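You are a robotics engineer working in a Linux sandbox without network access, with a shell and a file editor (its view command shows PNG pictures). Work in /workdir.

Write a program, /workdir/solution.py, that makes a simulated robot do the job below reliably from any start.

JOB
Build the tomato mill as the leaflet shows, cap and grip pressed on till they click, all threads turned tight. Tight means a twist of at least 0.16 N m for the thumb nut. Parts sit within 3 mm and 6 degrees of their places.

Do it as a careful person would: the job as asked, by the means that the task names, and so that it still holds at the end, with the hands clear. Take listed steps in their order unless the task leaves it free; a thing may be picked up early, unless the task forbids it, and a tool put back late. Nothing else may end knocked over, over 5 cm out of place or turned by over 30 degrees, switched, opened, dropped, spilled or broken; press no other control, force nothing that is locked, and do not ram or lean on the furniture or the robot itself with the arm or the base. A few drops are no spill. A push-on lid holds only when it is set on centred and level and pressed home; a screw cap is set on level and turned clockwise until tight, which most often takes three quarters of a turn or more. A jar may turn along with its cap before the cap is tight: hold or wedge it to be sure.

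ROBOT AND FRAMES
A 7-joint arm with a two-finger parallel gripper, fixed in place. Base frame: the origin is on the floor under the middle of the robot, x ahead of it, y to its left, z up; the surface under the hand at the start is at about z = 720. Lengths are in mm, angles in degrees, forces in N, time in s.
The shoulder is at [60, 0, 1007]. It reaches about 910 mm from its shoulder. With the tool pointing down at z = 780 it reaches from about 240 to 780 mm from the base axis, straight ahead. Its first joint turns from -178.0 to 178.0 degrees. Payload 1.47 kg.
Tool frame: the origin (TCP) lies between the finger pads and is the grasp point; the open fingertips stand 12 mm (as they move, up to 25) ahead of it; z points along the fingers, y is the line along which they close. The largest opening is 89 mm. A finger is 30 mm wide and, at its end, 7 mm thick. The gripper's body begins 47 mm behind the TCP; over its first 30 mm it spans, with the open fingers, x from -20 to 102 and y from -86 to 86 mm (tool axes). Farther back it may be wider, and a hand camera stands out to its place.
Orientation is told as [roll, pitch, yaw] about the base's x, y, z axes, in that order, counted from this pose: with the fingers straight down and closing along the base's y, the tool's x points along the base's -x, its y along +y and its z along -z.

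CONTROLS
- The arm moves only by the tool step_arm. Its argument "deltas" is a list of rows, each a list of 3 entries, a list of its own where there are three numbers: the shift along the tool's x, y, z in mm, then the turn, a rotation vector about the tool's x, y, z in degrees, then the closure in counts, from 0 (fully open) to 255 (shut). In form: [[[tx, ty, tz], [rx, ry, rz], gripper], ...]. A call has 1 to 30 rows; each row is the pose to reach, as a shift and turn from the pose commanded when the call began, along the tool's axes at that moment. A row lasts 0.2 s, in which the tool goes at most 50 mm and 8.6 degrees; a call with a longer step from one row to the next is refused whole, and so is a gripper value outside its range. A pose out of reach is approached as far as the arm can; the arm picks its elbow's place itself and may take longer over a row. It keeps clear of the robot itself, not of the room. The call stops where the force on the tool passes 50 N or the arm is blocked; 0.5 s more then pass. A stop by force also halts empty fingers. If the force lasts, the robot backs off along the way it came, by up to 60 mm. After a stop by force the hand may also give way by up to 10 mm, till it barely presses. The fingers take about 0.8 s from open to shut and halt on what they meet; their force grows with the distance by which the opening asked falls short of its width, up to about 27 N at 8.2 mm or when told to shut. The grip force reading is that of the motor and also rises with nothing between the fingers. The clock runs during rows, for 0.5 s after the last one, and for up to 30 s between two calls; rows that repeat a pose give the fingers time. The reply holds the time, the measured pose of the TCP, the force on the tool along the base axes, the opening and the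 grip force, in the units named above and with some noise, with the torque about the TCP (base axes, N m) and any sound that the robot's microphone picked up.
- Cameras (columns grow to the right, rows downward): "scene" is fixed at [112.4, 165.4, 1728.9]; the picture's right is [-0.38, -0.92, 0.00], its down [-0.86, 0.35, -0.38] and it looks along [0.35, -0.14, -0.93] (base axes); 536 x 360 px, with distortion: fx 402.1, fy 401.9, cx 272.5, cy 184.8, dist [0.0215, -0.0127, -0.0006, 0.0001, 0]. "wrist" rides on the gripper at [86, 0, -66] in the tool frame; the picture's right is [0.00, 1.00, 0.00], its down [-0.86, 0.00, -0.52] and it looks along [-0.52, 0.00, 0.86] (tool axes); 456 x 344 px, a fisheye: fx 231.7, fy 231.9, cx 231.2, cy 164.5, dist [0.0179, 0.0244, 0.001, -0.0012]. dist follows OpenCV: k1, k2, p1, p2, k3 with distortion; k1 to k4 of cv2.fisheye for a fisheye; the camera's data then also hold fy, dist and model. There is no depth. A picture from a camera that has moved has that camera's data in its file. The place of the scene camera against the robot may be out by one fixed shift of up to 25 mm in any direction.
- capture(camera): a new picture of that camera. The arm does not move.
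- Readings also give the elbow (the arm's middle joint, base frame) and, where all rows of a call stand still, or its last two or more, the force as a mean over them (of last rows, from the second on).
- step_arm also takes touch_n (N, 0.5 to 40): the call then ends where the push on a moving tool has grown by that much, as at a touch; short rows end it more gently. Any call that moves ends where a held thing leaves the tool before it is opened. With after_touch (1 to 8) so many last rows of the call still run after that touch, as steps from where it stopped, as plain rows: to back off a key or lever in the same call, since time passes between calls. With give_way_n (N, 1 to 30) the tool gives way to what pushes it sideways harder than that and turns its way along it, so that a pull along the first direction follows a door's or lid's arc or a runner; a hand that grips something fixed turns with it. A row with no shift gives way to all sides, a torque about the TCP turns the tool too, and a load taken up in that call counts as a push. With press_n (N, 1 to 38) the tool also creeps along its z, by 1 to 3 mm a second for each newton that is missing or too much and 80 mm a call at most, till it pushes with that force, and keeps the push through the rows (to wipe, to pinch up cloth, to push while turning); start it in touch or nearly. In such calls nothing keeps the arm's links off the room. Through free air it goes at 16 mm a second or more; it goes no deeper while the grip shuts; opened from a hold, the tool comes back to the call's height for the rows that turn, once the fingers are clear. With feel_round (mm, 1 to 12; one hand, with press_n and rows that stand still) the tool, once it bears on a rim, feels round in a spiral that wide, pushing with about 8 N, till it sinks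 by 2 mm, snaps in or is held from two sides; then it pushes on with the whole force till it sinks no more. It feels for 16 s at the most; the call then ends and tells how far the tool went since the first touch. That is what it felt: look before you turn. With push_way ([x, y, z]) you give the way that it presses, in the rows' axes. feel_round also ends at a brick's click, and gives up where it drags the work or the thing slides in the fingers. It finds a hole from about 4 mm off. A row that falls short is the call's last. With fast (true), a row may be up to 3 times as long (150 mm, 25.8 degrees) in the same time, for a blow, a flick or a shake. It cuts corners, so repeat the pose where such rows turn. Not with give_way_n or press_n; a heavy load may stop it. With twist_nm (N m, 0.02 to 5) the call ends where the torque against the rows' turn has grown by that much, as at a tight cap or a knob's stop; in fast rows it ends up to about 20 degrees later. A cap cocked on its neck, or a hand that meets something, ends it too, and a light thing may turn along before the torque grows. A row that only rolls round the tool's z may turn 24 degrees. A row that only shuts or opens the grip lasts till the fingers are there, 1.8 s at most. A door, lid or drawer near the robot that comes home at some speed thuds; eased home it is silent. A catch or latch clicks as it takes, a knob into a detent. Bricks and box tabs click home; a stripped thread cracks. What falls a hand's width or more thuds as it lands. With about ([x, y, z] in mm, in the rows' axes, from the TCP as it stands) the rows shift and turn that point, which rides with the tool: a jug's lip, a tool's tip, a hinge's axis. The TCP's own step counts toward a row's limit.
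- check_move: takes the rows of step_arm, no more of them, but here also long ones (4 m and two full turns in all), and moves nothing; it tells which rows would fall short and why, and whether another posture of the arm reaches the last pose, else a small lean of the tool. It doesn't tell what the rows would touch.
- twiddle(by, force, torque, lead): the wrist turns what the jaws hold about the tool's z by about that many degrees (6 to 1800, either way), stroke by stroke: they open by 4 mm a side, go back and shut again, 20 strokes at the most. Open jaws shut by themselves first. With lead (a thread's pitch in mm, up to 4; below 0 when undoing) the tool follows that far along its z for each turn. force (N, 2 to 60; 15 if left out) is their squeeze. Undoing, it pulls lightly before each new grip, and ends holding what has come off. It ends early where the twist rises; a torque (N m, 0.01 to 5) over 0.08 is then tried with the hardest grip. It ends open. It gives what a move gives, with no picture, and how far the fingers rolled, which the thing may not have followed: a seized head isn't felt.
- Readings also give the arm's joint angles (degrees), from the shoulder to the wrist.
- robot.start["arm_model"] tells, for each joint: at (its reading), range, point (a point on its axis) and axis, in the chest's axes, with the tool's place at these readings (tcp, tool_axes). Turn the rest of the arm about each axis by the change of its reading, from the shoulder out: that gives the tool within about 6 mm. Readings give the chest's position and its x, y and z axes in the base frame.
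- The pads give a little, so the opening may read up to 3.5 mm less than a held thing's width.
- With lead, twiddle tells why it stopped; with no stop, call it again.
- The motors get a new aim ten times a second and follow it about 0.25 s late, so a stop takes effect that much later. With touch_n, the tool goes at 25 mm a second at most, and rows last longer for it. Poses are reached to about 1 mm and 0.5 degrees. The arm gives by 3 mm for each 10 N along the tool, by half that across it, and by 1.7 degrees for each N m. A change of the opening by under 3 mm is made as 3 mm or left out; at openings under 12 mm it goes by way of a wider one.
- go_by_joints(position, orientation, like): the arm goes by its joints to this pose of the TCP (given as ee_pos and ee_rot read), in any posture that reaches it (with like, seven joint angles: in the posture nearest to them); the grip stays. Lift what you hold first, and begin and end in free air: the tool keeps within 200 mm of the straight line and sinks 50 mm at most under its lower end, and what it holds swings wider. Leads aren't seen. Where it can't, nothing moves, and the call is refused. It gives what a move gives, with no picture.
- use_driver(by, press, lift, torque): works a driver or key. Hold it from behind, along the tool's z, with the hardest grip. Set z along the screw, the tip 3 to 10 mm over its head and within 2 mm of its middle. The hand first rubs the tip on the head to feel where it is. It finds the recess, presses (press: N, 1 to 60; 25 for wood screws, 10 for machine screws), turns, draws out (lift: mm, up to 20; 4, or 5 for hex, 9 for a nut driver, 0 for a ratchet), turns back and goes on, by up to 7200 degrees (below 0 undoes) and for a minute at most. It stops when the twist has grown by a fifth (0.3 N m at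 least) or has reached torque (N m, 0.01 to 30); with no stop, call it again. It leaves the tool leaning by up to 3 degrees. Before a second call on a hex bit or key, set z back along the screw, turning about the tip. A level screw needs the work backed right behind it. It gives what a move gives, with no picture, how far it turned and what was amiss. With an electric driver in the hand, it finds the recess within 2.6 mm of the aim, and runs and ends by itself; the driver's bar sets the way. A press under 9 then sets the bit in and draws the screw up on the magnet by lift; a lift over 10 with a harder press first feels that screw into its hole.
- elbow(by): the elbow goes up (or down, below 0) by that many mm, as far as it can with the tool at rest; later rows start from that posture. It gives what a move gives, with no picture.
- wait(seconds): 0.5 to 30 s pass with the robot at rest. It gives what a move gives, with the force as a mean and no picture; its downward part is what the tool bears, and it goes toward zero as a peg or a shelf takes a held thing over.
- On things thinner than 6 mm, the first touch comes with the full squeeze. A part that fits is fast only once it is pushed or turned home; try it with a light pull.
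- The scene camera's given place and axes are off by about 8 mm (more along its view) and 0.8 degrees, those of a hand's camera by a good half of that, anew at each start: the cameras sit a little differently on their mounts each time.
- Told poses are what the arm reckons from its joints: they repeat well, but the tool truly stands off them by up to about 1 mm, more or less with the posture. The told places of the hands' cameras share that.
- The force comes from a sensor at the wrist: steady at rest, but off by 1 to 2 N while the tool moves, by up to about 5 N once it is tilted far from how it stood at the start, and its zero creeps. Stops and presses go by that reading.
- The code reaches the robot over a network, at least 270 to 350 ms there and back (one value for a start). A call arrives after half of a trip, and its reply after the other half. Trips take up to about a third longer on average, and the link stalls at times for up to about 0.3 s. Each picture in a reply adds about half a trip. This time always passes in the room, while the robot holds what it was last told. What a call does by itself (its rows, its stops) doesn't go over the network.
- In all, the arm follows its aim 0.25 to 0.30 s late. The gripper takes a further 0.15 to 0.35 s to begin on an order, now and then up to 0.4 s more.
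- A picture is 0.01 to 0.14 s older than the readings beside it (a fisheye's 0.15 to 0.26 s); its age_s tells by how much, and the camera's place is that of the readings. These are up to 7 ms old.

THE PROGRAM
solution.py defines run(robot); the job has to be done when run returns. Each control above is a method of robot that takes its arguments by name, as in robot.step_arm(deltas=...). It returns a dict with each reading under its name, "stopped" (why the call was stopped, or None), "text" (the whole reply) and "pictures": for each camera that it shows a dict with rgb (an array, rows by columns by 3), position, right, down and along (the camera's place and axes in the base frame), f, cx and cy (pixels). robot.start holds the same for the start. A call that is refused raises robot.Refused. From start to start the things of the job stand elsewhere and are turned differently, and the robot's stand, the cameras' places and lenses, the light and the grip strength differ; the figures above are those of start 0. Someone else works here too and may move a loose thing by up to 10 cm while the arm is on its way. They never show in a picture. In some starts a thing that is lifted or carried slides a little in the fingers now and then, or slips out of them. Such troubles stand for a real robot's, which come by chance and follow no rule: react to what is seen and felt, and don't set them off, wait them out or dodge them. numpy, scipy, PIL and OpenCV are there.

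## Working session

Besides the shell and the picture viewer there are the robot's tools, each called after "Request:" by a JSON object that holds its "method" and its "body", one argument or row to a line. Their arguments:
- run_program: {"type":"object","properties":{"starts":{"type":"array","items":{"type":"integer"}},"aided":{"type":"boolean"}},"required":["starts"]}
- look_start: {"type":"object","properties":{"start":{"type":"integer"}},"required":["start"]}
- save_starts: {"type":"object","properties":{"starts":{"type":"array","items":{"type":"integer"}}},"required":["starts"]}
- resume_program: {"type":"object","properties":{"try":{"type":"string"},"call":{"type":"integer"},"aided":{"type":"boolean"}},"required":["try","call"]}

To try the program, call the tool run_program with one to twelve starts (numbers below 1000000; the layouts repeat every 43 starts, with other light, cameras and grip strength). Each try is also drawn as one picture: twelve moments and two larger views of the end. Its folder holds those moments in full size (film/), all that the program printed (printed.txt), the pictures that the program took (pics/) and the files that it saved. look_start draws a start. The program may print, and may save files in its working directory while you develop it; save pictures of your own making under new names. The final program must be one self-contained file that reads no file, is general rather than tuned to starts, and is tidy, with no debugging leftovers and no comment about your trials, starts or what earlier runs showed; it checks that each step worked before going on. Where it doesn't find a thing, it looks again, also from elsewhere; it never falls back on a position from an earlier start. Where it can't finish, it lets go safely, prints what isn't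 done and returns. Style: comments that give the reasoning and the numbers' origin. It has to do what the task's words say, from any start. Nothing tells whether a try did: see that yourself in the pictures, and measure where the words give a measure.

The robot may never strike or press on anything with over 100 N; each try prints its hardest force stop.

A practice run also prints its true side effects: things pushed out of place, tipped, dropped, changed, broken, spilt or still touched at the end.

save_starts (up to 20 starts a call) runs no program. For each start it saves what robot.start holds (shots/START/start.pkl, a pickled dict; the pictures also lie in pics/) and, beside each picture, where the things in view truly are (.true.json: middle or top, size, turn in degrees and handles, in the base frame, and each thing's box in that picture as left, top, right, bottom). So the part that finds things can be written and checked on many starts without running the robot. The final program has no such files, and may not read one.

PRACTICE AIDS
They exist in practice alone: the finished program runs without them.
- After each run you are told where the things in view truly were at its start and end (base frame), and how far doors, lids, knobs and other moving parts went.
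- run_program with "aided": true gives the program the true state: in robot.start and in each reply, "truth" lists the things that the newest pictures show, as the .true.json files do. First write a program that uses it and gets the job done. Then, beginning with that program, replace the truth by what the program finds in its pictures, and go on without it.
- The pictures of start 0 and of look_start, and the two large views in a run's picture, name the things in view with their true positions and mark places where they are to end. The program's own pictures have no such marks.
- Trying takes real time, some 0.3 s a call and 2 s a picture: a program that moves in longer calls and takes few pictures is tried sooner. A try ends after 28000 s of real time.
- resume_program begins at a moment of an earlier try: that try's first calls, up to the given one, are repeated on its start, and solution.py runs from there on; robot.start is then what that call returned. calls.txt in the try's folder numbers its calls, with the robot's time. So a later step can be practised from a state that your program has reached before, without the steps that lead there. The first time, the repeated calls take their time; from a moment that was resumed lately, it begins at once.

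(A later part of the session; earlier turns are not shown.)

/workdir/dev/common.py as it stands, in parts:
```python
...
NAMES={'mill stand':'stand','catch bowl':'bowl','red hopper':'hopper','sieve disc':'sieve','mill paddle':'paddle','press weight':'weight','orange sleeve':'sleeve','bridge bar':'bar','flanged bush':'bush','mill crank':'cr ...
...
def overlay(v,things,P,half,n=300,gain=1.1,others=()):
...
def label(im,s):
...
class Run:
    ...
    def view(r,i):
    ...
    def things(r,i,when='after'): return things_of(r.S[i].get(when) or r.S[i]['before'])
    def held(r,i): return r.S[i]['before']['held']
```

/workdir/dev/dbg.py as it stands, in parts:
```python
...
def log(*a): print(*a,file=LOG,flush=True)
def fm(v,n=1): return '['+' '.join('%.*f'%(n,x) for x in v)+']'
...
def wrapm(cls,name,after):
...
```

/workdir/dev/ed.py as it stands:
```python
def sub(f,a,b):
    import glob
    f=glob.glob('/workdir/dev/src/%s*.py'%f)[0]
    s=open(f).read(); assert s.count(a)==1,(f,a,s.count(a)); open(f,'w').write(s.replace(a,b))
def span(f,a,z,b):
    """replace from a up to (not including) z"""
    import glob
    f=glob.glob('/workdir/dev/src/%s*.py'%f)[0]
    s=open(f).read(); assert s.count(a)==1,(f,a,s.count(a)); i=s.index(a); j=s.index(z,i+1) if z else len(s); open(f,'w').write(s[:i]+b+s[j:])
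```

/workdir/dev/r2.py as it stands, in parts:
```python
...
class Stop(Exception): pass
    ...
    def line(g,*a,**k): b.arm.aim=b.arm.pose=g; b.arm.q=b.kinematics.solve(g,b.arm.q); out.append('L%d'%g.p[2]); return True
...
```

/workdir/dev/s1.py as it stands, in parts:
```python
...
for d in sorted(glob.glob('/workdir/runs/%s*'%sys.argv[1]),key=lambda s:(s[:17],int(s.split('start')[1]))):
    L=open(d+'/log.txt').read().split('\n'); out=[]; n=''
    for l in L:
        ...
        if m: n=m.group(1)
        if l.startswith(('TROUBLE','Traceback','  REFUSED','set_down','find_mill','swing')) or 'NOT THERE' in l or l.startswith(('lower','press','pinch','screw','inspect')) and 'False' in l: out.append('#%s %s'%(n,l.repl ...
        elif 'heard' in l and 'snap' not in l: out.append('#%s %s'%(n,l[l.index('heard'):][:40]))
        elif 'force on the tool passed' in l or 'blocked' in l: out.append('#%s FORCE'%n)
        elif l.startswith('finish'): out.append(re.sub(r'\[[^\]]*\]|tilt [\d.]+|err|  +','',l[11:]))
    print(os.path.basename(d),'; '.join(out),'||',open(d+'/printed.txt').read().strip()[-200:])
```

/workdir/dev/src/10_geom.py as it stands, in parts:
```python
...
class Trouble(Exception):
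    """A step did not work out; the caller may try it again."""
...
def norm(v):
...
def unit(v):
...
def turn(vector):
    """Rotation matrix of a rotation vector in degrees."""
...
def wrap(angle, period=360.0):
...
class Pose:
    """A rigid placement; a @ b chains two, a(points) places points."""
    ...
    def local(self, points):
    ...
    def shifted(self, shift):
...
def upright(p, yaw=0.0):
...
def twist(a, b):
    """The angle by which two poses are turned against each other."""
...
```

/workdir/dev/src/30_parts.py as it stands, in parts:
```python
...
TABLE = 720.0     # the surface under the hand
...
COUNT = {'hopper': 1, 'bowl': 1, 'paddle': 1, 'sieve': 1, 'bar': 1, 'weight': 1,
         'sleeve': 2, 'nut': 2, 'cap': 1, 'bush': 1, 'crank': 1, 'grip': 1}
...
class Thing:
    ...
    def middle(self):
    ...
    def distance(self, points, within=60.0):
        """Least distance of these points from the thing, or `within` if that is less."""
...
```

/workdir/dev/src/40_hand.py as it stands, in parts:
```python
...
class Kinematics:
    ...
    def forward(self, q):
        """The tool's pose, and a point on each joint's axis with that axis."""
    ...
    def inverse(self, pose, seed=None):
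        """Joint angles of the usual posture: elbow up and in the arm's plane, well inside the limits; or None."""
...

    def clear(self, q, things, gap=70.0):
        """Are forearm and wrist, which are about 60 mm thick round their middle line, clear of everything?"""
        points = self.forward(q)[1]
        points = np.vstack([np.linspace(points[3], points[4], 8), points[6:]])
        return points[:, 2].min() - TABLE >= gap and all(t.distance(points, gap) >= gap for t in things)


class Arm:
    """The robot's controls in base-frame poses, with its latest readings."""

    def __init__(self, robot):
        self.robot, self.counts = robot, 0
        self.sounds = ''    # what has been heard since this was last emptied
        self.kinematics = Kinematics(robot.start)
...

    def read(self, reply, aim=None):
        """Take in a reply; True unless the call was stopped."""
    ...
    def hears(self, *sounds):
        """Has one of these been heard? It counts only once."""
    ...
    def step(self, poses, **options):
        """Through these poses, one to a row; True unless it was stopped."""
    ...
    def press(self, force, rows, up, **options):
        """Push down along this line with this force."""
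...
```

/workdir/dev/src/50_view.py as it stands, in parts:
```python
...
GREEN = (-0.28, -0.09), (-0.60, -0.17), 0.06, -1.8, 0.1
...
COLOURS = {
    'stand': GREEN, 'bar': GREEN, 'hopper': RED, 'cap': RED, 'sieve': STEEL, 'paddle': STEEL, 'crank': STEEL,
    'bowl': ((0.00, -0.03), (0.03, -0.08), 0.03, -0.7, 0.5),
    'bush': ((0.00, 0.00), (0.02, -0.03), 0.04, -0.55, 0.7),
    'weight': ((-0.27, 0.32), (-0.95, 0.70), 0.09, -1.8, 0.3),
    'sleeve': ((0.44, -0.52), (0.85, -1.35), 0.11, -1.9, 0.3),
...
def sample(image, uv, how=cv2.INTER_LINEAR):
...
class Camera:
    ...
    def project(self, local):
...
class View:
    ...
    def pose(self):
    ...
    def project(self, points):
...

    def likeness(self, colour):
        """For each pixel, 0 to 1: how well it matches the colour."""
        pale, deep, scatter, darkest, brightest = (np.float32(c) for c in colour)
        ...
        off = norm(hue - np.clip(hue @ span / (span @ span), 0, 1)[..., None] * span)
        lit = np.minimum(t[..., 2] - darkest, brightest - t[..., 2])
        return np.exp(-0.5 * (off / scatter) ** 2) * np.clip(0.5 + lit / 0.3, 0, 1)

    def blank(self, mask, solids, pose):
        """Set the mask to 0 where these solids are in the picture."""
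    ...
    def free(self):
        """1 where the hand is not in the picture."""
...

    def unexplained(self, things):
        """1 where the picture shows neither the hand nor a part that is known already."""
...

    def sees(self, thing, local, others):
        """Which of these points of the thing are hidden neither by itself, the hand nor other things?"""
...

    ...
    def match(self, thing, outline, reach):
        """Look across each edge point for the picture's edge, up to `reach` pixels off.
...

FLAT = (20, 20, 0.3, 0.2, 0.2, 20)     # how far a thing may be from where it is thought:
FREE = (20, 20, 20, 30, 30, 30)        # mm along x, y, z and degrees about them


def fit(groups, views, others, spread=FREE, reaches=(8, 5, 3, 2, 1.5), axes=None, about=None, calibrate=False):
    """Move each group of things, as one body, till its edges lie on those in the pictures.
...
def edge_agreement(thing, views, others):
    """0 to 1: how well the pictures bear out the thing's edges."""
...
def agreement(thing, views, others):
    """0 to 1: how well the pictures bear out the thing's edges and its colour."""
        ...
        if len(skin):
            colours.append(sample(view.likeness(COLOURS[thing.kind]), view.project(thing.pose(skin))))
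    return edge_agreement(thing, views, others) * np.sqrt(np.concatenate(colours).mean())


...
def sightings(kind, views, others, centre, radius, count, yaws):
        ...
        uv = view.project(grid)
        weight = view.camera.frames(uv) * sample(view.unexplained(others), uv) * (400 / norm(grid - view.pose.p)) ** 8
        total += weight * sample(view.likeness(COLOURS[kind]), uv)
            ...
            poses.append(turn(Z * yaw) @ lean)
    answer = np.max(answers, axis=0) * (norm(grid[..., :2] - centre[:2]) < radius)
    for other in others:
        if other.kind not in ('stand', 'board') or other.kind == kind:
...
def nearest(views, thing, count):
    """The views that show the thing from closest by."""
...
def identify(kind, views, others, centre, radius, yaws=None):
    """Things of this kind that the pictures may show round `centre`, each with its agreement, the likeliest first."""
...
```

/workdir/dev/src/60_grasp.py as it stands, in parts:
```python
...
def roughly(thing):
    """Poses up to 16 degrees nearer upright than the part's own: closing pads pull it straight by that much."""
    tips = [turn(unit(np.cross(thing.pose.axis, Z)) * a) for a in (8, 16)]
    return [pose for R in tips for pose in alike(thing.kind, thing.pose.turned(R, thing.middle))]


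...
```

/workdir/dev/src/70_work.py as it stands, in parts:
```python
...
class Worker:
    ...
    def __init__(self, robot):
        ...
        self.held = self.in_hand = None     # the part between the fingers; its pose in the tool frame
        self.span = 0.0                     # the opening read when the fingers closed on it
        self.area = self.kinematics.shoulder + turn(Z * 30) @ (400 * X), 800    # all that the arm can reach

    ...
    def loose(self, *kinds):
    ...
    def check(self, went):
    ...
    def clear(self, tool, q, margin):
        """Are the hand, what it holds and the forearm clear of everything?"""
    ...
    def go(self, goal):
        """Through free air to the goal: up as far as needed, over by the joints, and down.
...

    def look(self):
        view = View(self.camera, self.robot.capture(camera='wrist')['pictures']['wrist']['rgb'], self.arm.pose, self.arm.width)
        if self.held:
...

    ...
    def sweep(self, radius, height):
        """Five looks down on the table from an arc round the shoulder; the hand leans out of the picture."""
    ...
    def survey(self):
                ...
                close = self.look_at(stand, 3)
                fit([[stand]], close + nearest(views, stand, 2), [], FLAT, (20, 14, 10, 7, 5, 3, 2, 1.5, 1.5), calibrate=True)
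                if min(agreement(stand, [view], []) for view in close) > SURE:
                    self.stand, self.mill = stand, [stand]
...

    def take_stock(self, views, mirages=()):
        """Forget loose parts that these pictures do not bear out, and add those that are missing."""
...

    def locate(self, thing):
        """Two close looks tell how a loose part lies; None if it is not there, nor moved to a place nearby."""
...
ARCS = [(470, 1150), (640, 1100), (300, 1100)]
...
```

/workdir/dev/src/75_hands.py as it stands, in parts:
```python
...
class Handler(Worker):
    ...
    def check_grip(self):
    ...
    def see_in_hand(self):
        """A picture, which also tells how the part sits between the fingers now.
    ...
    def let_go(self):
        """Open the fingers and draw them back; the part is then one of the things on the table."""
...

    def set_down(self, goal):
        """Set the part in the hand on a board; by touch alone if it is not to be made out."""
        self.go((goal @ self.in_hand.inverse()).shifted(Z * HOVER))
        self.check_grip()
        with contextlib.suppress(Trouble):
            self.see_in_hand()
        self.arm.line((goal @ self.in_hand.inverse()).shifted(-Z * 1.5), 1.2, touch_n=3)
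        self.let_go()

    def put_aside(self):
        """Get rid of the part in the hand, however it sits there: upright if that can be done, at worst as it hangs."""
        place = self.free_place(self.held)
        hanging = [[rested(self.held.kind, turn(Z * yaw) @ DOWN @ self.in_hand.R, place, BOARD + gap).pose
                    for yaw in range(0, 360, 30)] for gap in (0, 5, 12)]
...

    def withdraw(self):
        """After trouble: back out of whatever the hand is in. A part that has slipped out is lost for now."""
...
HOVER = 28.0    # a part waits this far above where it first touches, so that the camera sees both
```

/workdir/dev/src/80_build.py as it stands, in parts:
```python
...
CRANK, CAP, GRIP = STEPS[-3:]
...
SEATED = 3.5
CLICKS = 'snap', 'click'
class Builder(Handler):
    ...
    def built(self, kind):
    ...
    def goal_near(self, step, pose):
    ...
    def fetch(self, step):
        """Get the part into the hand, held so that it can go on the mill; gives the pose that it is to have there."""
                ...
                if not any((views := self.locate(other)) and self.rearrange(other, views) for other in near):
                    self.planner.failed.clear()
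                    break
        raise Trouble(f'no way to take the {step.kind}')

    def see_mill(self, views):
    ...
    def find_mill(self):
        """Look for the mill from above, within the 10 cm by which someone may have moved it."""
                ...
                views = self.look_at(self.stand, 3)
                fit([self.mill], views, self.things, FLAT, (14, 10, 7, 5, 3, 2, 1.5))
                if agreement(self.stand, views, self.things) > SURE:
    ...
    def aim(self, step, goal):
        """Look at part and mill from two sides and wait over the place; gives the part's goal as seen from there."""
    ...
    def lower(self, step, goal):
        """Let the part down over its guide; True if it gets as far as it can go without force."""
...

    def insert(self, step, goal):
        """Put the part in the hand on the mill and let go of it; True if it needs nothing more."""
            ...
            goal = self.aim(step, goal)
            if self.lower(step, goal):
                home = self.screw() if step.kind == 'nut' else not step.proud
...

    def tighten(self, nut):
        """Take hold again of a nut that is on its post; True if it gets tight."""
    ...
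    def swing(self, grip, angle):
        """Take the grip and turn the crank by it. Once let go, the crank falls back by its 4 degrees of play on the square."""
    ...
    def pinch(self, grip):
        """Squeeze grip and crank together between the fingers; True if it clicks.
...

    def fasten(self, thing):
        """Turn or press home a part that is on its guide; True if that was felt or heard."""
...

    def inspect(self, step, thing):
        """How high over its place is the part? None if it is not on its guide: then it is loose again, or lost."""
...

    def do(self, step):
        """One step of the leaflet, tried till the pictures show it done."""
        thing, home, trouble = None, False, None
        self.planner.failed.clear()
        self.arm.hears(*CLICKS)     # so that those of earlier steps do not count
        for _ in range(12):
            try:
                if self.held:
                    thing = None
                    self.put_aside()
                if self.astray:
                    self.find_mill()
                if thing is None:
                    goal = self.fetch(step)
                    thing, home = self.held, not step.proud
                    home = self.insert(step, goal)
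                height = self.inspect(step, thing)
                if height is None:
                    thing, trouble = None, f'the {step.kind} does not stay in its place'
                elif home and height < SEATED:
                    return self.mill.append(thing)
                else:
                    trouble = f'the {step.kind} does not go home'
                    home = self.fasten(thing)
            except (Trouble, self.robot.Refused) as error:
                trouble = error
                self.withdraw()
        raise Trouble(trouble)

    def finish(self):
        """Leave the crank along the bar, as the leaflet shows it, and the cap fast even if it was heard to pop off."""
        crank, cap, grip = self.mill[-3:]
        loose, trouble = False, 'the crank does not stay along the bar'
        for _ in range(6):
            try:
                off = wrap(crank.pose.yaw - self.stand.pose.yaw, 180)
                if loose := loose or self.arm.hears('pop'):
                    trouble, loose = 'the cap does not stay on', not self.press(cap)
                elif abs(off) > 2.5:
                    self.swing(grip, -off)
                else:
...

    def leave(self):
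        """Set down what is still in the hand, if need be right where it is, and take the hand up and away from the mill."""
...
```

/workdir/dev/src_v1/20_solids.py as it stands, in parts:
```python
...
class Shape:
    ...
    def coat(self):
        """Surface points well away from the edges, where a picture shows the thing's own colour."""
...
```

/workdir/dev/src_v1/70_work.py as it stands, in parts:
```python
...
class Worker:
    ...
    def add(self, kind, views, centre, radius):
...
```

View /workdir/v/a.png

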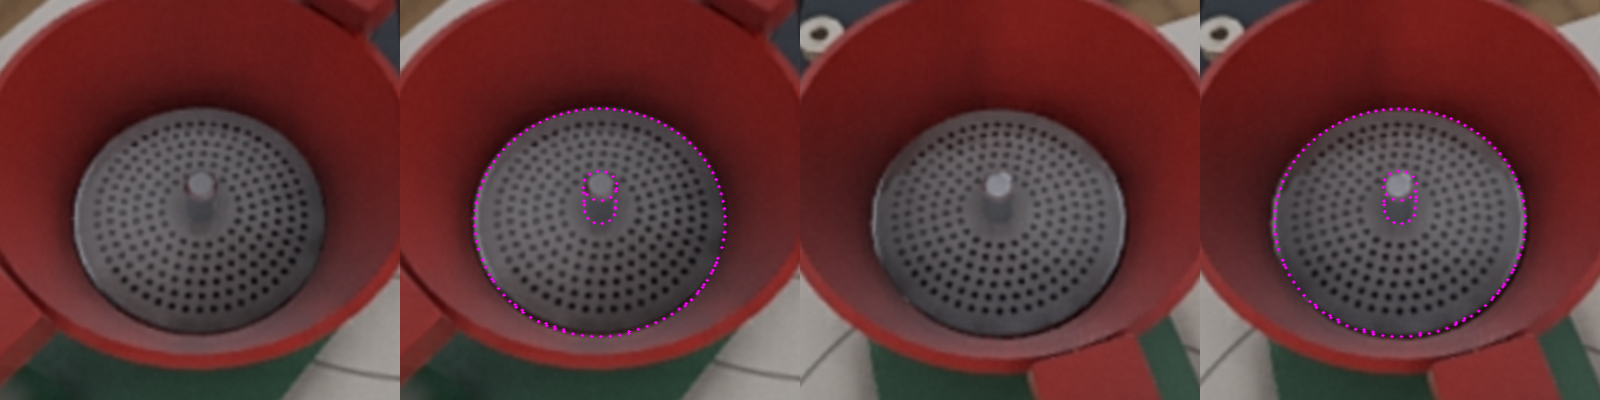

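```bash
cd /workdir/dev; cat > a4.py <<'E'
from common import *
import re
ims=[]
for d in sorted(glob.glob('/workdir/runs/02[14]_*')):
    L=open(d+'/log.txt').read().split('\n'); r=None; last=None; seen=set()
    for l in L:
        m=re.match(r'  #\d+ picture (\d+)',l)
        if m: last=int(m.group(1))
        for tag in ('locate grip','inspect'):
            if l.startswith(tag) and ' grip ' in l and tag not in seen:
                seen.add(tag); r=r or Run(os.path.basename(d)); T=r.things(last); th=[t for t in T if t.kind=='grip']
                if not th: continue
                th=th[0]; V=[r.view(last-1),r.view(last)]; v=V[1]
                sk=th.shape.coat[v.sees(th,th.shape.coat,T)]; t=sample(v.tint,v.project(th.pose(sk)))-r.cam.white
                e,a=edge_agreement(th,V,T),agreement(th,V,T); print(os.path.basename(d),tag[:6],'e %.2f a %.2f'%(e,a),np.percentile(t,[10,50,90],axis=0).T.round(2).tolist())
                ims.append(label(overlay(v,[th],th.middle,35,200,1.0,T),'%s %.2f %.2f'%(d[-2:],e,a)))
while len(ims)%7: ims.append(ims[0]*0)
cv2.imwrite('/workdir/v/a.png',np.vstack([np.hstack(ims[i:i+7]) for i in range(0,len(ims),7)]))
E
OMP_NUM_THREADS=1 python a4.py | sed -E 's/([0-9]\.[0-9]{2})[0-9]+/\1/g'
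```

```text
021_start1 locate e 0.90 a 0.69 [[0.14, 0.21, 0.26], [-0.34, -0.29, -0.14], [-0.72, -0.47, -0.26]]
021_start1 inspec e 0.74 a 0.54 [[0.09, 0.2, 0.23], [-0.33, -0.26, -0.07], [-0.52, -0.42, -0.17]]
021_start4 locate e 0.81 a 0.52 [[0.14, 0.24, 0.28], [-0.35, -0.28, -0.13], [-0.95, -0.62, -0.3]]
021_start4 inspec e 0.70 a 0.45 [[0.1, 0.2, 0.24], [-0.33, -0.25, -0.08], [-0.71, -0.55, -0.39]]
024_start13 locate e 0.70 a 0.39 [[0.11, 0.19, 0.23], [-0.29, -0.25, -0.09], [-0.96, -0.77, -0.41]]
024_start13 inspec e 0.62 a 0.47 [[0.07, 0.2, 0.22], [-0.3, -0.22, -0.11], [-0.72, -0.48, -0.32]]
024_start22 locate e 0.83 a 0.60 [[0.13, 0.2, 0.23], [-0.32, -0.28, -0.13], [-0.76, -0.47, -0.31]]
024_start22 inspec e 0.75 a 0.39 [[0.08, 0.22, 0.27], [-0.37, -0.27, -0.09], [-0.74, -0.54, -0.31]]
024_start33 locate e 0.89 a 0.59 [[0.13, 0.2, 0.23], [-0.31, -0.28, -0.12], [-0.87, -0.6, -0.44]]
024_start33 inspec e 0.77 a 0.40 [[0.09, 0.2, 0.23], [-0.32, -0.26, -0.09], [-0.67, -0.57, -0.31]]
024_start4 locate e 0.84 a 0.53 [[0.14, 0.24, 0.28], [-0.35, -0.29, -0.14], [-0.98, -0.66, -0.32]]
024_start4 inspec e 0.67 a 0.42 [[0.12, 0.19, 0.26], [-0.33, -0.23, -0.09], [-0.77, -0.6, -0.45]]
024_start5 locate e 0.83 a 0.66 [[0.13, 0.2, 0.25], [-0.35, -0.3, -0.15], [-0.67, -0.38, -0.24]]
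024_start5 inspec e 0.74 a 0.54 [[0.1, 0.2, 0.23], [-0.35, -0.28, -0.13], [-0.65, -0.52, -0.34]]
```

View /workdir/v/a.png

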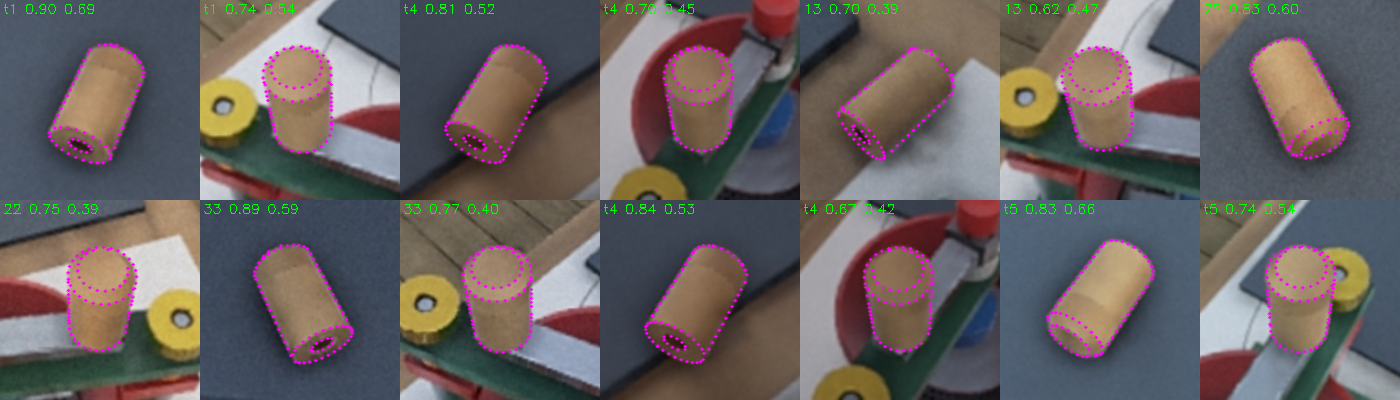

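```bash
cd /workdir/runs; show(){ awk -v a="#$2" -v b="#$3" '$1==a{f=1} f{print} $1==b{exit}' $1/log.txt | grep -v ' picture \| go_b \|^   [a-z]\|^see_mill' | sed -E 's/ F \[.*\] w / w /; s/; the commanded pose.*one//' | cut -c1-${4:-160}; }; show 024_start33 246 333; echo; show 024_start13 199 210;  show 024_start13 356 366
```

```text
  #246 569s step1  p [395.9 127.2 789.2] w 44.8  
  #247 572s step13 {'touch_n': 5} p [396.4 127.5 758.8] w 44.8  
  #248 574s step1  p [396.0 127.4 758.9] w 30.0  
  #249 576s step5  p [396.3 127.6 804.2] w 30.0  
  #250 578s step1  p [395.6 127.2 839.9] w 30.0  
TROUBLE a move was stopped (the held thing left the tool)
  #252 582s wait {'seconds': 0.5} p [337.2 313.8 925.6] w 0.0  
  #253 584s step1  p [337.2 313.8 925.7] w 88.8  
inspect False off [-5.0 -5.5 -6.3] sc 0.01 bar [252.8 388.4 872.9] tilt 9.1 yaw 70.4 err [-114.2 102.4 136.9] true tilt 1 yaw -21 (3.4s)
take_stock    stand [257.3 394.5 809.5] tilt 0.1 yaw 66.8 err [0.3 0.5 1.5] true tilt 0 yaw 67
locate bar [367.2 286.1 737.0] tilt 0.0 yaw 158.7 err [0.2 0.1 1.0] true tilt 1 yaw -21 sc [0.82 0.65] (3.4s)
plan lean 0 cost 2.5 tool [0.0 0.0 28.9] open 45 goal [257.2 394.4 874.2] tilt 0 (0.1s)
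  #273 625s step1  p [367.5 286.4 867.2] w 45.2  
  #276 630s step1  p [368.0 286.3 789.7] w 45.2  
  #277 633s step12 {'touch_n': 5} p [367.4 286.5 758.7] w 45.2  
  #278 636s step1  p [367.4 286.5 758.9] w 30.0  
  #279 638s step5  p [367.9 285.9 804.1] w 30.0  
TROUBLE no clear way
  #280 640s wait {'seconds': 0.5} p [367.9 285.9 803.8] w 30.0  
  #281 643s step9 {'touch_n': 12} p [367.2 286.2 823.8] w 30.0  
  #282 645s step9 {'touch_n': 12} p [368.0 284.4 842.5] w 30.0  
  #283 648s step9 {'touch_n': 12} p [367.6 284.3 862.6] w 30.0  
  #284 651s step9 {'touch_n': 12} p [367.8 284.7 882.9] w 30.0  
  #285 653s step9 {'touch_n': 12} p [367.7 284.6 903.6] w 30.4  
  #286 657s step2  p [368.4 285.6 962.1] w 0.0 STOP stopped in row 2: the held thing left the tool heard: thud
TROUBLE a move was stopped (stopped in row 2: the held thing left the tool)
  #287 658s wait {'seconds': 0.5} p [368.4 285.6 961.9] w 0.0  
take_stock    stand [257.3 394.5 809.5] tilt 0.1 yaw 66.8 err [0.3 0.5 1.5] true tilt 0 yaw 67
locate bar [386.2 269.3 737.0] tilt 0.0 yaw 155.5 err [0.2 0.3 1.0] true tilt 179 yaw -25 sc [0.83 0.73] (3.3s)
plan lean 0 cost 2.5 tool [0.0 0.0 28.9] open 45 goal [257.2 394.4 874.2] tilt 0 (0.1s)
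  #304 692s step1  p [386.2 269.1 868.2] w 45.6  
  #307 698s step1  p [386.7 269.4 788.8] w 45.6  
  #308 701s step13 {'touch_n': 5} p [386.6 269.3 758.7] w 45.6  
  #309 703s step1  p [386.6 269.2 758.9] w 30.0  
  #310 706s step5  p [386.3 269.2 804.4] w 0.0 STOP stopped in row 5: the held thing left the tool 
TROUBLE a move was stopped (stopped in row 5: the held thing left the tool)
  #311 707s wait {'seconds': 0.5} p [386.3 269.2 804.1] w 0.0  
  #312 709s step3  p [385.9 269.1 919.6] w 0.0  
take_stock    stand [257.3 394.5 809.5] tilt 0.1 yaw 66.8 err [0.3 0.5 1.5] true tilt 0 yaw 67
locate bar [386.2 267.9 737.4] tilt 0.0 yaw 154.6 err [0.2 -0.1 1.4] true tilt 179 yaw -26 sc [0.84 0.70] (3.0s)
plan lean 0 cost 2.5 tool [0.0 0.0 28.9] open 45 goal [257.2 394.4 874.2] tilt 0 (0.1s)
  #329 743s step1  p [386.1 268.1 868.3] w 44.8  
  #332 748s step1  p [385.9 268.4 789.6] w 44.8  
  #333 752s step13 {'touch_n': 5} p [386.2 268.6 758.5] w 44.8  

  #201 468s step1  p [758.3 188.2 791.3] w 35.7  
  #202 471s step13 {'touch_n': 5} p [758.1 187.6 756.5] w 35.7  
  #203 473s step1  p [758.4 187.5 756.9] w 19.1  
  #204 474s step5  p [757.8 187.4 801.2] w 19.1  
see_in_hand d [-0.01 -0.10 -2.09] rot [0.0 -0.0 -0.0] sc 0.70 sleeve [460.4 411.0 939.0] tilt 0.1 yaw -68.4 err [-0.6 0.0 2.0] true tilt 0 yaw 53 (0.4s)
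TROUBLE the sleeve sits badly in the hand
  #208 483s wait {'seconds': 0.5} p [462.7 405.5 953.8] w 19.1  
  #210 488s step2  p [271.7 489.2 787.6] w 19.1  
locate crank [558.4 267.4 739.1] tilt 0.0 yaw -135.4 err [0.4 0.4 2.1] true tilt 0 yaw -136 sc [0.46 0.60] (2.5s)
plan NONE (0.0s)
plan lean 0 cost 2.9 tool [-11.0 0.0 30.4] open 35 goal [410.6 335.4 898.3] tilt 0 (0.2s)
  #357 1130s step1  p [558.7 267.0 825.6] w 34.8  
  #360 1135s step1  p [579.0 284.5 789.9] w 34.8  
  #361 1138s step12 {'touch_n': 5} p [584.2 290.6 761.1] w 34.8  
  #362 1140s step1  p [583.7 290.5 761.2] w 0.0 STOP stopped in row 1: the held thing left the tool 
  #363 1142s step1  p [583.3 290.7 761.2] w 34.8  
TROUBLE the fingers did not close on the crank
  #364 1143s wait {'seconds': 0.5} p [583.3 290.7 761.3] w 34.8  
  #365 1146s step9 {'touch_n': 12} p [579.6 286.0 781.0] w 34.8  
```

```bash
cd /workdir/dev; cat > x.py <<'E'
from ed import *
span('40','    def clear(self, q, things','\n\nclass Arm','''    def clear(self, q, things, gap=70.0):
        """Are forearm and wrist clear of everything? They are up to 60 mm thick round these points; the forearm bows aside."""
        _, points, axes = self.forward(q)
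        forearm = points[4] - np.outer(np.arange(0, 301, 50), axes[4])
        points = np.vstack([forearm, forearm[:5] + 50 * axes[5], points[6:]])
        return points[:, 2].min() - TABLE >= gap and all(t.distance(points, gap) >= gap for t in things)
''')
# shade
sub('50','''    def likeness(self, colour):
        """For each pixel, 0 to 1: how well it matches the colour."""''','''    def likeness(self, colour, shade=0.0):
        """For each pixel, 0 to 1: how well it matches the colour, which may be darker by `shade`."""''')
sub('50',"np.minimum(t[..., 2] - darkest, brightest","np.minimum(t[..., 2] - darkest + shade, brightest")
sub('50','''            colours.append(sample(view.likeness(COLOURS[thing.kind]), view.project(thing.pose(skin))))''',
'''            shade = 0.4 if norm(view.pose.p - thing.middle) < 280 else 0.0     # from close by, the hand takes the light
            colours.append(sample(view.likeness(COLOURS[thing.kind], shade), view.project(thing.pose(skin))))''')
span('50','    def unexplained(self','    def sees(','''    def unexplained(self, things, colour):
        """1 where the picture shows neither the hand, a part that is known already, nor a known thing of this colour."""
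        mask = self.free.copy()
        for thing in things + self.load:
            if thing.kind in COUNT or thing.kind == 'stand' and colour is GREEN:
                self.blank(mask, thing.shape.solids, thing.pose)
        return mask

''')
sub('50',"view.unexplained(others), uv)","view.unexplained(others, COLOURS[kind]), uv)")
sub('50','''    answer = np.max(answers, axis=0) * (norm(grid[..., :2] - centre[:2]) < radius)
''','''    # Within 240 mm of the base there is only the robot's own stand. Parts are likeliest on and near the boards.
    answer = np.max(answers, axis=0) * (norm(grid[..., :2] - centre[:2]) < radius) * (norm(grid[..., :2]) > 240)
    if kind in COUNT and (plates := [t.shape.box.distance(t.pose.local(grid)) for t in others if t.kind in ('stand', 'board')]):
        answer /= 1 + (np.maximum(np.min(plates, axis=0), 0) / 250) ** 2
''')
sub('60','''    tips = [turn(unit(np.cross(thing.pose.axis, Z)) * a) for a in (8, 16)]''','''    tips = [turn(unit(np.cross(thing.pose.axis, Z)) * a) for a in (8, 16) if a < thing.pose.tilt + 3]''')
# calibration
sub('70','''                fit([[stand]], close + nearest(views, stand, 2), [], FLAT, (20, 14, 10, 7, 5, 3, 2, 1.5, 1.5), calibrate=True)
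''','''                stand.pose = upright([*stand.pose.p[:2], TABLE], stand.pose.yaw)
                fit([[stand]], close + nearest(views, stand, 2), [], LEVEL, (20, 14, 10, 7, 5, 3, 2, 1.5, 1.5), calibrate=True)
''')
sub('50','''FLAT = (20, 20, 0.3, 0.2, 0.2, 20)     # how far a thing may be from where it is thought:
FREE = (20, 20, 20, 30, 30, 30)        # mm along x, y, z and degrees about them
''','''# How far a thing may be from where it is thought: mm along x, y, z and degrees about them.
LEVEL = (20, 20, 0.01, 0.01, 0.01, 20)
FLAT = (20, 20, 0.3, 0.2, 0.2, 20)
FREE = (20, 20, 20, 30, 30, 30)
''')
sub('80',"fit([self.mill], views, self.things, FLAT, (14,","fit([self.mill], views, self.things, LEVEL, (14,")
# finding
sub('70',"        self.span = 0.0 ","        self.mirages = []                   # what was taken for a part, but could not be seen or taken as one\n        self.span = 0.0 ")
span('70','    def take_stock(','    def locate(','''    def take_stock(self, views):
        """Forget loose parts that these pictures do not bear out, and add those that are missing."""
        for thing in self.loose():
            if agreement(thing, nearest(views, thing, 2), self.things) < 0.1:
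                self.things.remove(thing)
        for kind, count in COUNT.items():
            for _ in range(count - sum(t.kind == kind for t in self.things + [self.held] if t)):
                found = [thing for thing, score in identify(kind, views, self.things, *self.area) if score > 0.15 and not any(
                    m.kind == kind and norm(m.middle - thing.middle) < 10 + m.shape.radius / 2 for m in self.mirages)]
                self.things += found[:1]

    def disown(self, thing):
        self.things.remove(thing)
        self.mirages.append(thing)

    def find(self, kind):
        """A loose part of this kind, seen from close by just now, with those pictures."""
        for arc in [None] + ARCS + ARCS[:1]:
            if arc:
                self.take_stock(self.sweep(*arc))
            for thing in sorted(self.loose(kind), key=lambda t: t.pose.tilt):
                try:
                    if views := self.locate(thing):
                        return thing, views
                except Trouble:
                    self.withdraw()
                self.disown(thing)
        self.mirages.clear()    # as nothing else is there, they are worth another look
        raise Trouble(f'the {kind} is not to be found')

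''')
s=open('/workdir/dev/src/75_hands.py').read(); i=s.index('    def withdraw(self):'); j=s.index('\n\nHOVER')
w=s[i:j]; open('/workdir/dev/src/75_hands.py','w').write(s[:i].rstrip('\n')+'\n'+s[j:])
sub('70','    def look(self):',w+'\n    def look(self):')
# setting down
span('75',"    def set_down(self","    def put_aside(",'''    def set_down(self, goal):
        """Set the part in the hand on a board; by touch alone if it is not to be made out."""
        tool = goal @ self.in_hand.inverse()
        self.go(tool.shifted(Z * HOVER))
        self.check_grip()
        with contextlib.suppress(Trouble):
            self.see_in_hand()
        if twist(goal @ self.in_hand.inverse(), tool) > 3:
            raise Trouble(f'the {self.held.kind} has turned in the hand')
        self.arm.line((goal @ self.in_hand.inverse()).shifted(-Z * 1.5), 1.2, touch_n=3)
        self.let_go()

''')
sub('80','''                    self.planner.failed.clear()
                    break
        raise Trouble(f'no way''','''                    self.planner.failed.clear()
                    self.disown(thing)
                    break
        raise Trouble(f'no way''')
sub('80','''    def insert(self, step, goal):''','''    def tap(self, step, goal):
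        """Like `lower`, for the grip. A push of 8 N on the crank's pin would lever the cap off, and feeling round would
        drag the crank along. So the grip is tried lightly, at places that spiral out like a sunflower's seeds to 3 mm.
        """
        arm, up = self.arm, goal.axis
        for k in range(15):
            seat = (goal @ self.in_hand.inverse()).shifted(goal.R @ turn(Z * 137.5 * k) @ X * 0.8 * np.sqrt(k))
            self.check(arm.line(seat.shifted(up * (step.entry + 4)), 10))
            if arm.line(seat.shifted(up * (step.entry - 8)), 0.7, touch_n=2.5, give_way_n=1.5):
                arm.line(arm.aim.shifted(-up * (step.entry - 10)), 0.8, touch_n=2.5, give_way_n=1.5)
                return True     # once let go, it slides down the rest of the pin
            self.check_grip()
            self.check(arm.line(arm.aim.shifted(up * (step.entry + 4 - (arm.aim.p - seat.p) @ up))))
        return False

    def insert(self, step, goal):''')
sub('80',"            if self.lower(step, goal):","            if (self.tap if step is GRIP else self.lower)(step, goal):")
span('80','    def fasten(self','    def inspect(','''    def mend_cap(self):
        """Press the cap again if it was heard to pop off. It may have snapped back by itself: then it does not click."""
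        if 'pop' in self.arm.sounds:
            self.arm.hears(*CLICKS)
            self.press(self.built('cap'))
            self.arm.hears('pop')

    def fasten(self, thing):
        """Turn or press home a part that is on its guide; True if that was felt or heard."""
        if thing.kind == 'nut':
            return self.tighten(thing)
        if thing.kind == 'grip':
            self.mend_cap()
        return thing.kind == 'grip' and self.pinch(thing) or self.press(thing)

''')
span('80','    def do(self, step)','    def leave(self)','''    def do(self, step):
        """One step of the leaflet, tried till the pictures show it done."""
        thing, goal, home, trouble = None, None, False, None
        self.planner.failed.clear()
        self.mirages.clear()
        self.arm.sounds = ''
        for _ in range(14):
            try:
                if self.held and (self.astray or not goal):
                    thing = None
                    self.put_aside()
                if self.astray:
                    self.find_mill()
                if self.held:       # a second go with the same hold; a third is not worth it
                    second, goal = goal, None
                    home = self.insert(step, second)
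                elif thing is None:
                    goal = None
                    goal = self.fetch(step)
                    thing, home = self.held, not step.proud
                    home = self.insert(step, goal)
                goal, height = None, self.inspect(step, thing)
                if height is None:
                    thing, trouble = None, f'the {step.kind} does not stay in its place'
                elif home and height < SEATED:
                    return self.mill.append(thing)
                else:
                    trouble = f'the {step.kind} does not go home'
                    home = self.fasten(thing)
            except (Trouble, self.robot.Refused) as error:
                trouble = error
                self.withdraw()
        raise Trouble(trouble)

    def finish(self):
        """Leave the crank along the bar, as the leaflet shows it, and the cap fast."""
        crank, grip, trouble = self.built('crank'), self.built('grip'), 'the crank does not stay along the bar'
        for _ in range(6):
            try:
                self.mend_cap()
                if abs(off := wrap(crank.pose.yaw - self.stand.pose.yaw, 180)) < 2.5:
                    return
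                self.swing(grip, -off)
                if self.inspect(GRIP, grip) is None:
                    raise Trouble('the grip is not in its place')
            except (Trouble, self.robot.Refused) as error:
                trouble = error
                if self.held:
                    self.let_go()
                self.withdraw()
        raise Trouble(trouble)

''')
E
python x.py; cat > a5.py <<'E'
from common import *
np.set_printoptions(suppress=True,linewidth=200,precision=1)
import re
for d in sorted(glob.glob('/workdir/runs/02[14]_*')):
    r=Run(os.path.basename(d))
    if len(r.S)<40: continue
    old=r.cam.mount; T=r.things(8,'before'); st=T[0]; V=[r.view(i) for i in range(8)]; z0=st.pose.p[2]-720
    st.pose=upright([*st.pose.p[:2],TABLE],st.pose.yaw); fit([[st]],V[5:]+nearest(V[:5],st,2),[],LEVEL,(7,5,3,2,1.5,1.5),calibrate=True); new=r.cam.mount
    out=[]
    for m in (old,new):
        r.cam.mount=m; E=[]; H=[]
        for i,c in enumerate(r.S):
            h=c['before']['held']
            if h in('sleeve','bush','nut','weight','cap') and c.get('after',{}).get('in_hand') and i%2:
                v=r.view(i); th=Thing(h,v.tool@Pose(*c['after']['in_hand'])); fit([[th]],[v],r.things(i),(0.05,0.05,4,.02,.02,.02),(5,3,2,1.5))
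                t=[t for t in c['truth'] if NAMES.get(t['name'])==h]
                if t: t=min(t,key=lambda t:norm(t['centre']-th.middle)); H.append(th.middle[2]-t['centre'][2])
        tt=[t for t in r.S[6]['truth'] if t['name']=='mill stand'][0]
        out.append('%.1f+-%.1f'%(np.median(H),np.std(H)))
    print(os.path.basename(d),'z0 %.1f'%z0,out,(st.middle-tt['centre']))
E
OMP_NUM_THREADS=1 python a5.py
```

```text
021_start1 z0 0.1 ['1.2+-0.4', '1.0+-0.4'] [-0.1  0.   0.3]
021_start22 z0 0.3 ['1.4+-0.3', '1.0+-0.3'] [0.3 1.  0.3]Traceback (most recent call last):
  File "/workdir/dev/a5.py", line 5, in <module>
    r=Run(os.path.basename(d))
  File "/workdir/dev/common.py", line 65, in __init__
    s=r.S[-1]['before']; r.cam.mount=Pose(*s['mount']); r.cam.white=s['white']
      ~~~^^^^
IndexError: list index out of range
```

```bash
cd /workdir/dev; sed -i "s#02\[14\]_\*#024_*#" a5.py; OMP_NUM_THREADS=1 python a5.py
```

```text
024_start13 z0 1.7 ['2.6+-0.4', '1.2+-0.5'] [-0.3 -0.   0.3]
024_start22 z0 -0.0 ['0.7+-1.7', '0.7+-1.7'] [0.4 0.9 0.3]
024_start27 z0 -0.1 ['0.9+-0.6', '0.8+-0.6'] [ 0.4 -0.8  0.2]
024_start33 z0 1.2 ['2.0+-0.7', '1.0+-1.3'] [0.2 0.3 0.2]
024_start36 z0 -1.4 ['-0.5+-0.5', '0.7+-0.5'] [ 0.3 -0.8  0.2]
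024_start39 z0 -0.8 ['nan+-nan', 'nan+-nan'] [ 0.8 -0.1  0.3]
024_start4 z0 -0.1 ['0.6+-0.3', '0.7+-0.3'] [-0.4  0.2  0.2]
024_start5 z0 0.3 ['0.6+-0.4', '0.2+-0.4'] [-0.3 -1.   0.2]
numpy/_core/fromnumeric.py:3860: RuntimeWarning: Mean of empty slice.
  return _methods._mean(a, axis=axis, dtype=dtype,
numpy/_core/_methods.py:144: RuntimeWarning: invalid value encountered in scalar divide
  ret = ret.dtype.type(ret / rcount)
numpy/_core/_methods.py:222: RuntimeWarning: Degrees of freedom <= 0 for slice
  ret = _var(a, axis=axis, dtype=dtype, out=out, ddof=ddof,
numpy/_core/_methods.py:180: RuntimeWarning: invalid value encountered in divide
  arrmean = um.true_divide(arrmean, div, out=arrmean,
numpy/_core/_methods.py:214: RuntimeWarning: invalid value encountered in scalar divide
  ret = ret.dtype.type(ret / rcount)
```

```bash
cd /workdir/dev; cat > x.py <<'E'
from ed import *
span('80','        thing, goal, home, trouble = None, None, False, None','                if height is None:','''        thing, goes, home, trouble = None, 0, False, None
        self.planner.failed.clear()
        self.mirages.clear()
        self.arm.sounds = ''
        for _ in range(14):
            try:
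                if self.held and goes != 1:     # a hold is worth a second go, not a third
                    thing = None
                    self.put_aside()
                if self.astray:
                    self.find_mill()
                if thing is None:
                    goes = 0
                    goal, thing = self.fetch(step), self.held
                if self.held:
                    goes, home = goes + 1, not step.proud
                    home = self.insert(step, self.goal_near(step, goal))
                height = self.inspect(step, thing)
''')
span('80','        for _ in range(6):\n            if not self.arm.read(self.robot.twiddle','    def tighten','''        with contextlib.suppress(self.robot.Refused):
            for _ in range(6):
                if not self.arm.read(self.robot.twiddle(by=1440, force=15, torque=0.24, lead=1.25)):
                    return 'torque asked' in self.arm.stopped
        return False

''')
E
python x.py; cat >> hooks.py <<'E'
wrapm(Builder,'tap',lambda s,r,step,goal:'%s %s left %s'%(step.kind,r,fm(s.arm.pose.p-(goal@s.in_hand.inverse()).p)))
E
sed -i "s/('lower','press','pinch','screw','inspect')/('lower','tap','press','pinch','screw','inspect')/; s/elif 'force on the tool passed' in l or 'blocked' in l:/elif 'force on the tool passed' in l or 'blocked' in l or 'leant' in l or 'out of reach' in l:/" s1.py; python - <<'E'
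s=open('/workdir/dev/s1.py').read()
s=s.replace("    print(os.path.basename(d),'; '.join(out),","    out=[o.replace('a move was stopped ','').replace('; the commanded pose is no','').replace('stopped in row ','r').replace('the held thing left the tool','SLIP').replace('REFUSED go_by_joints it found no way there; nothing moved','REF')[:60] for o in out]\n    print(os.path.basename(d),'; '.join(out[:40]),")
open('/workdir/dev/s1.py','w').write(s)
E
python mk.py
```

```text
(no output)
```

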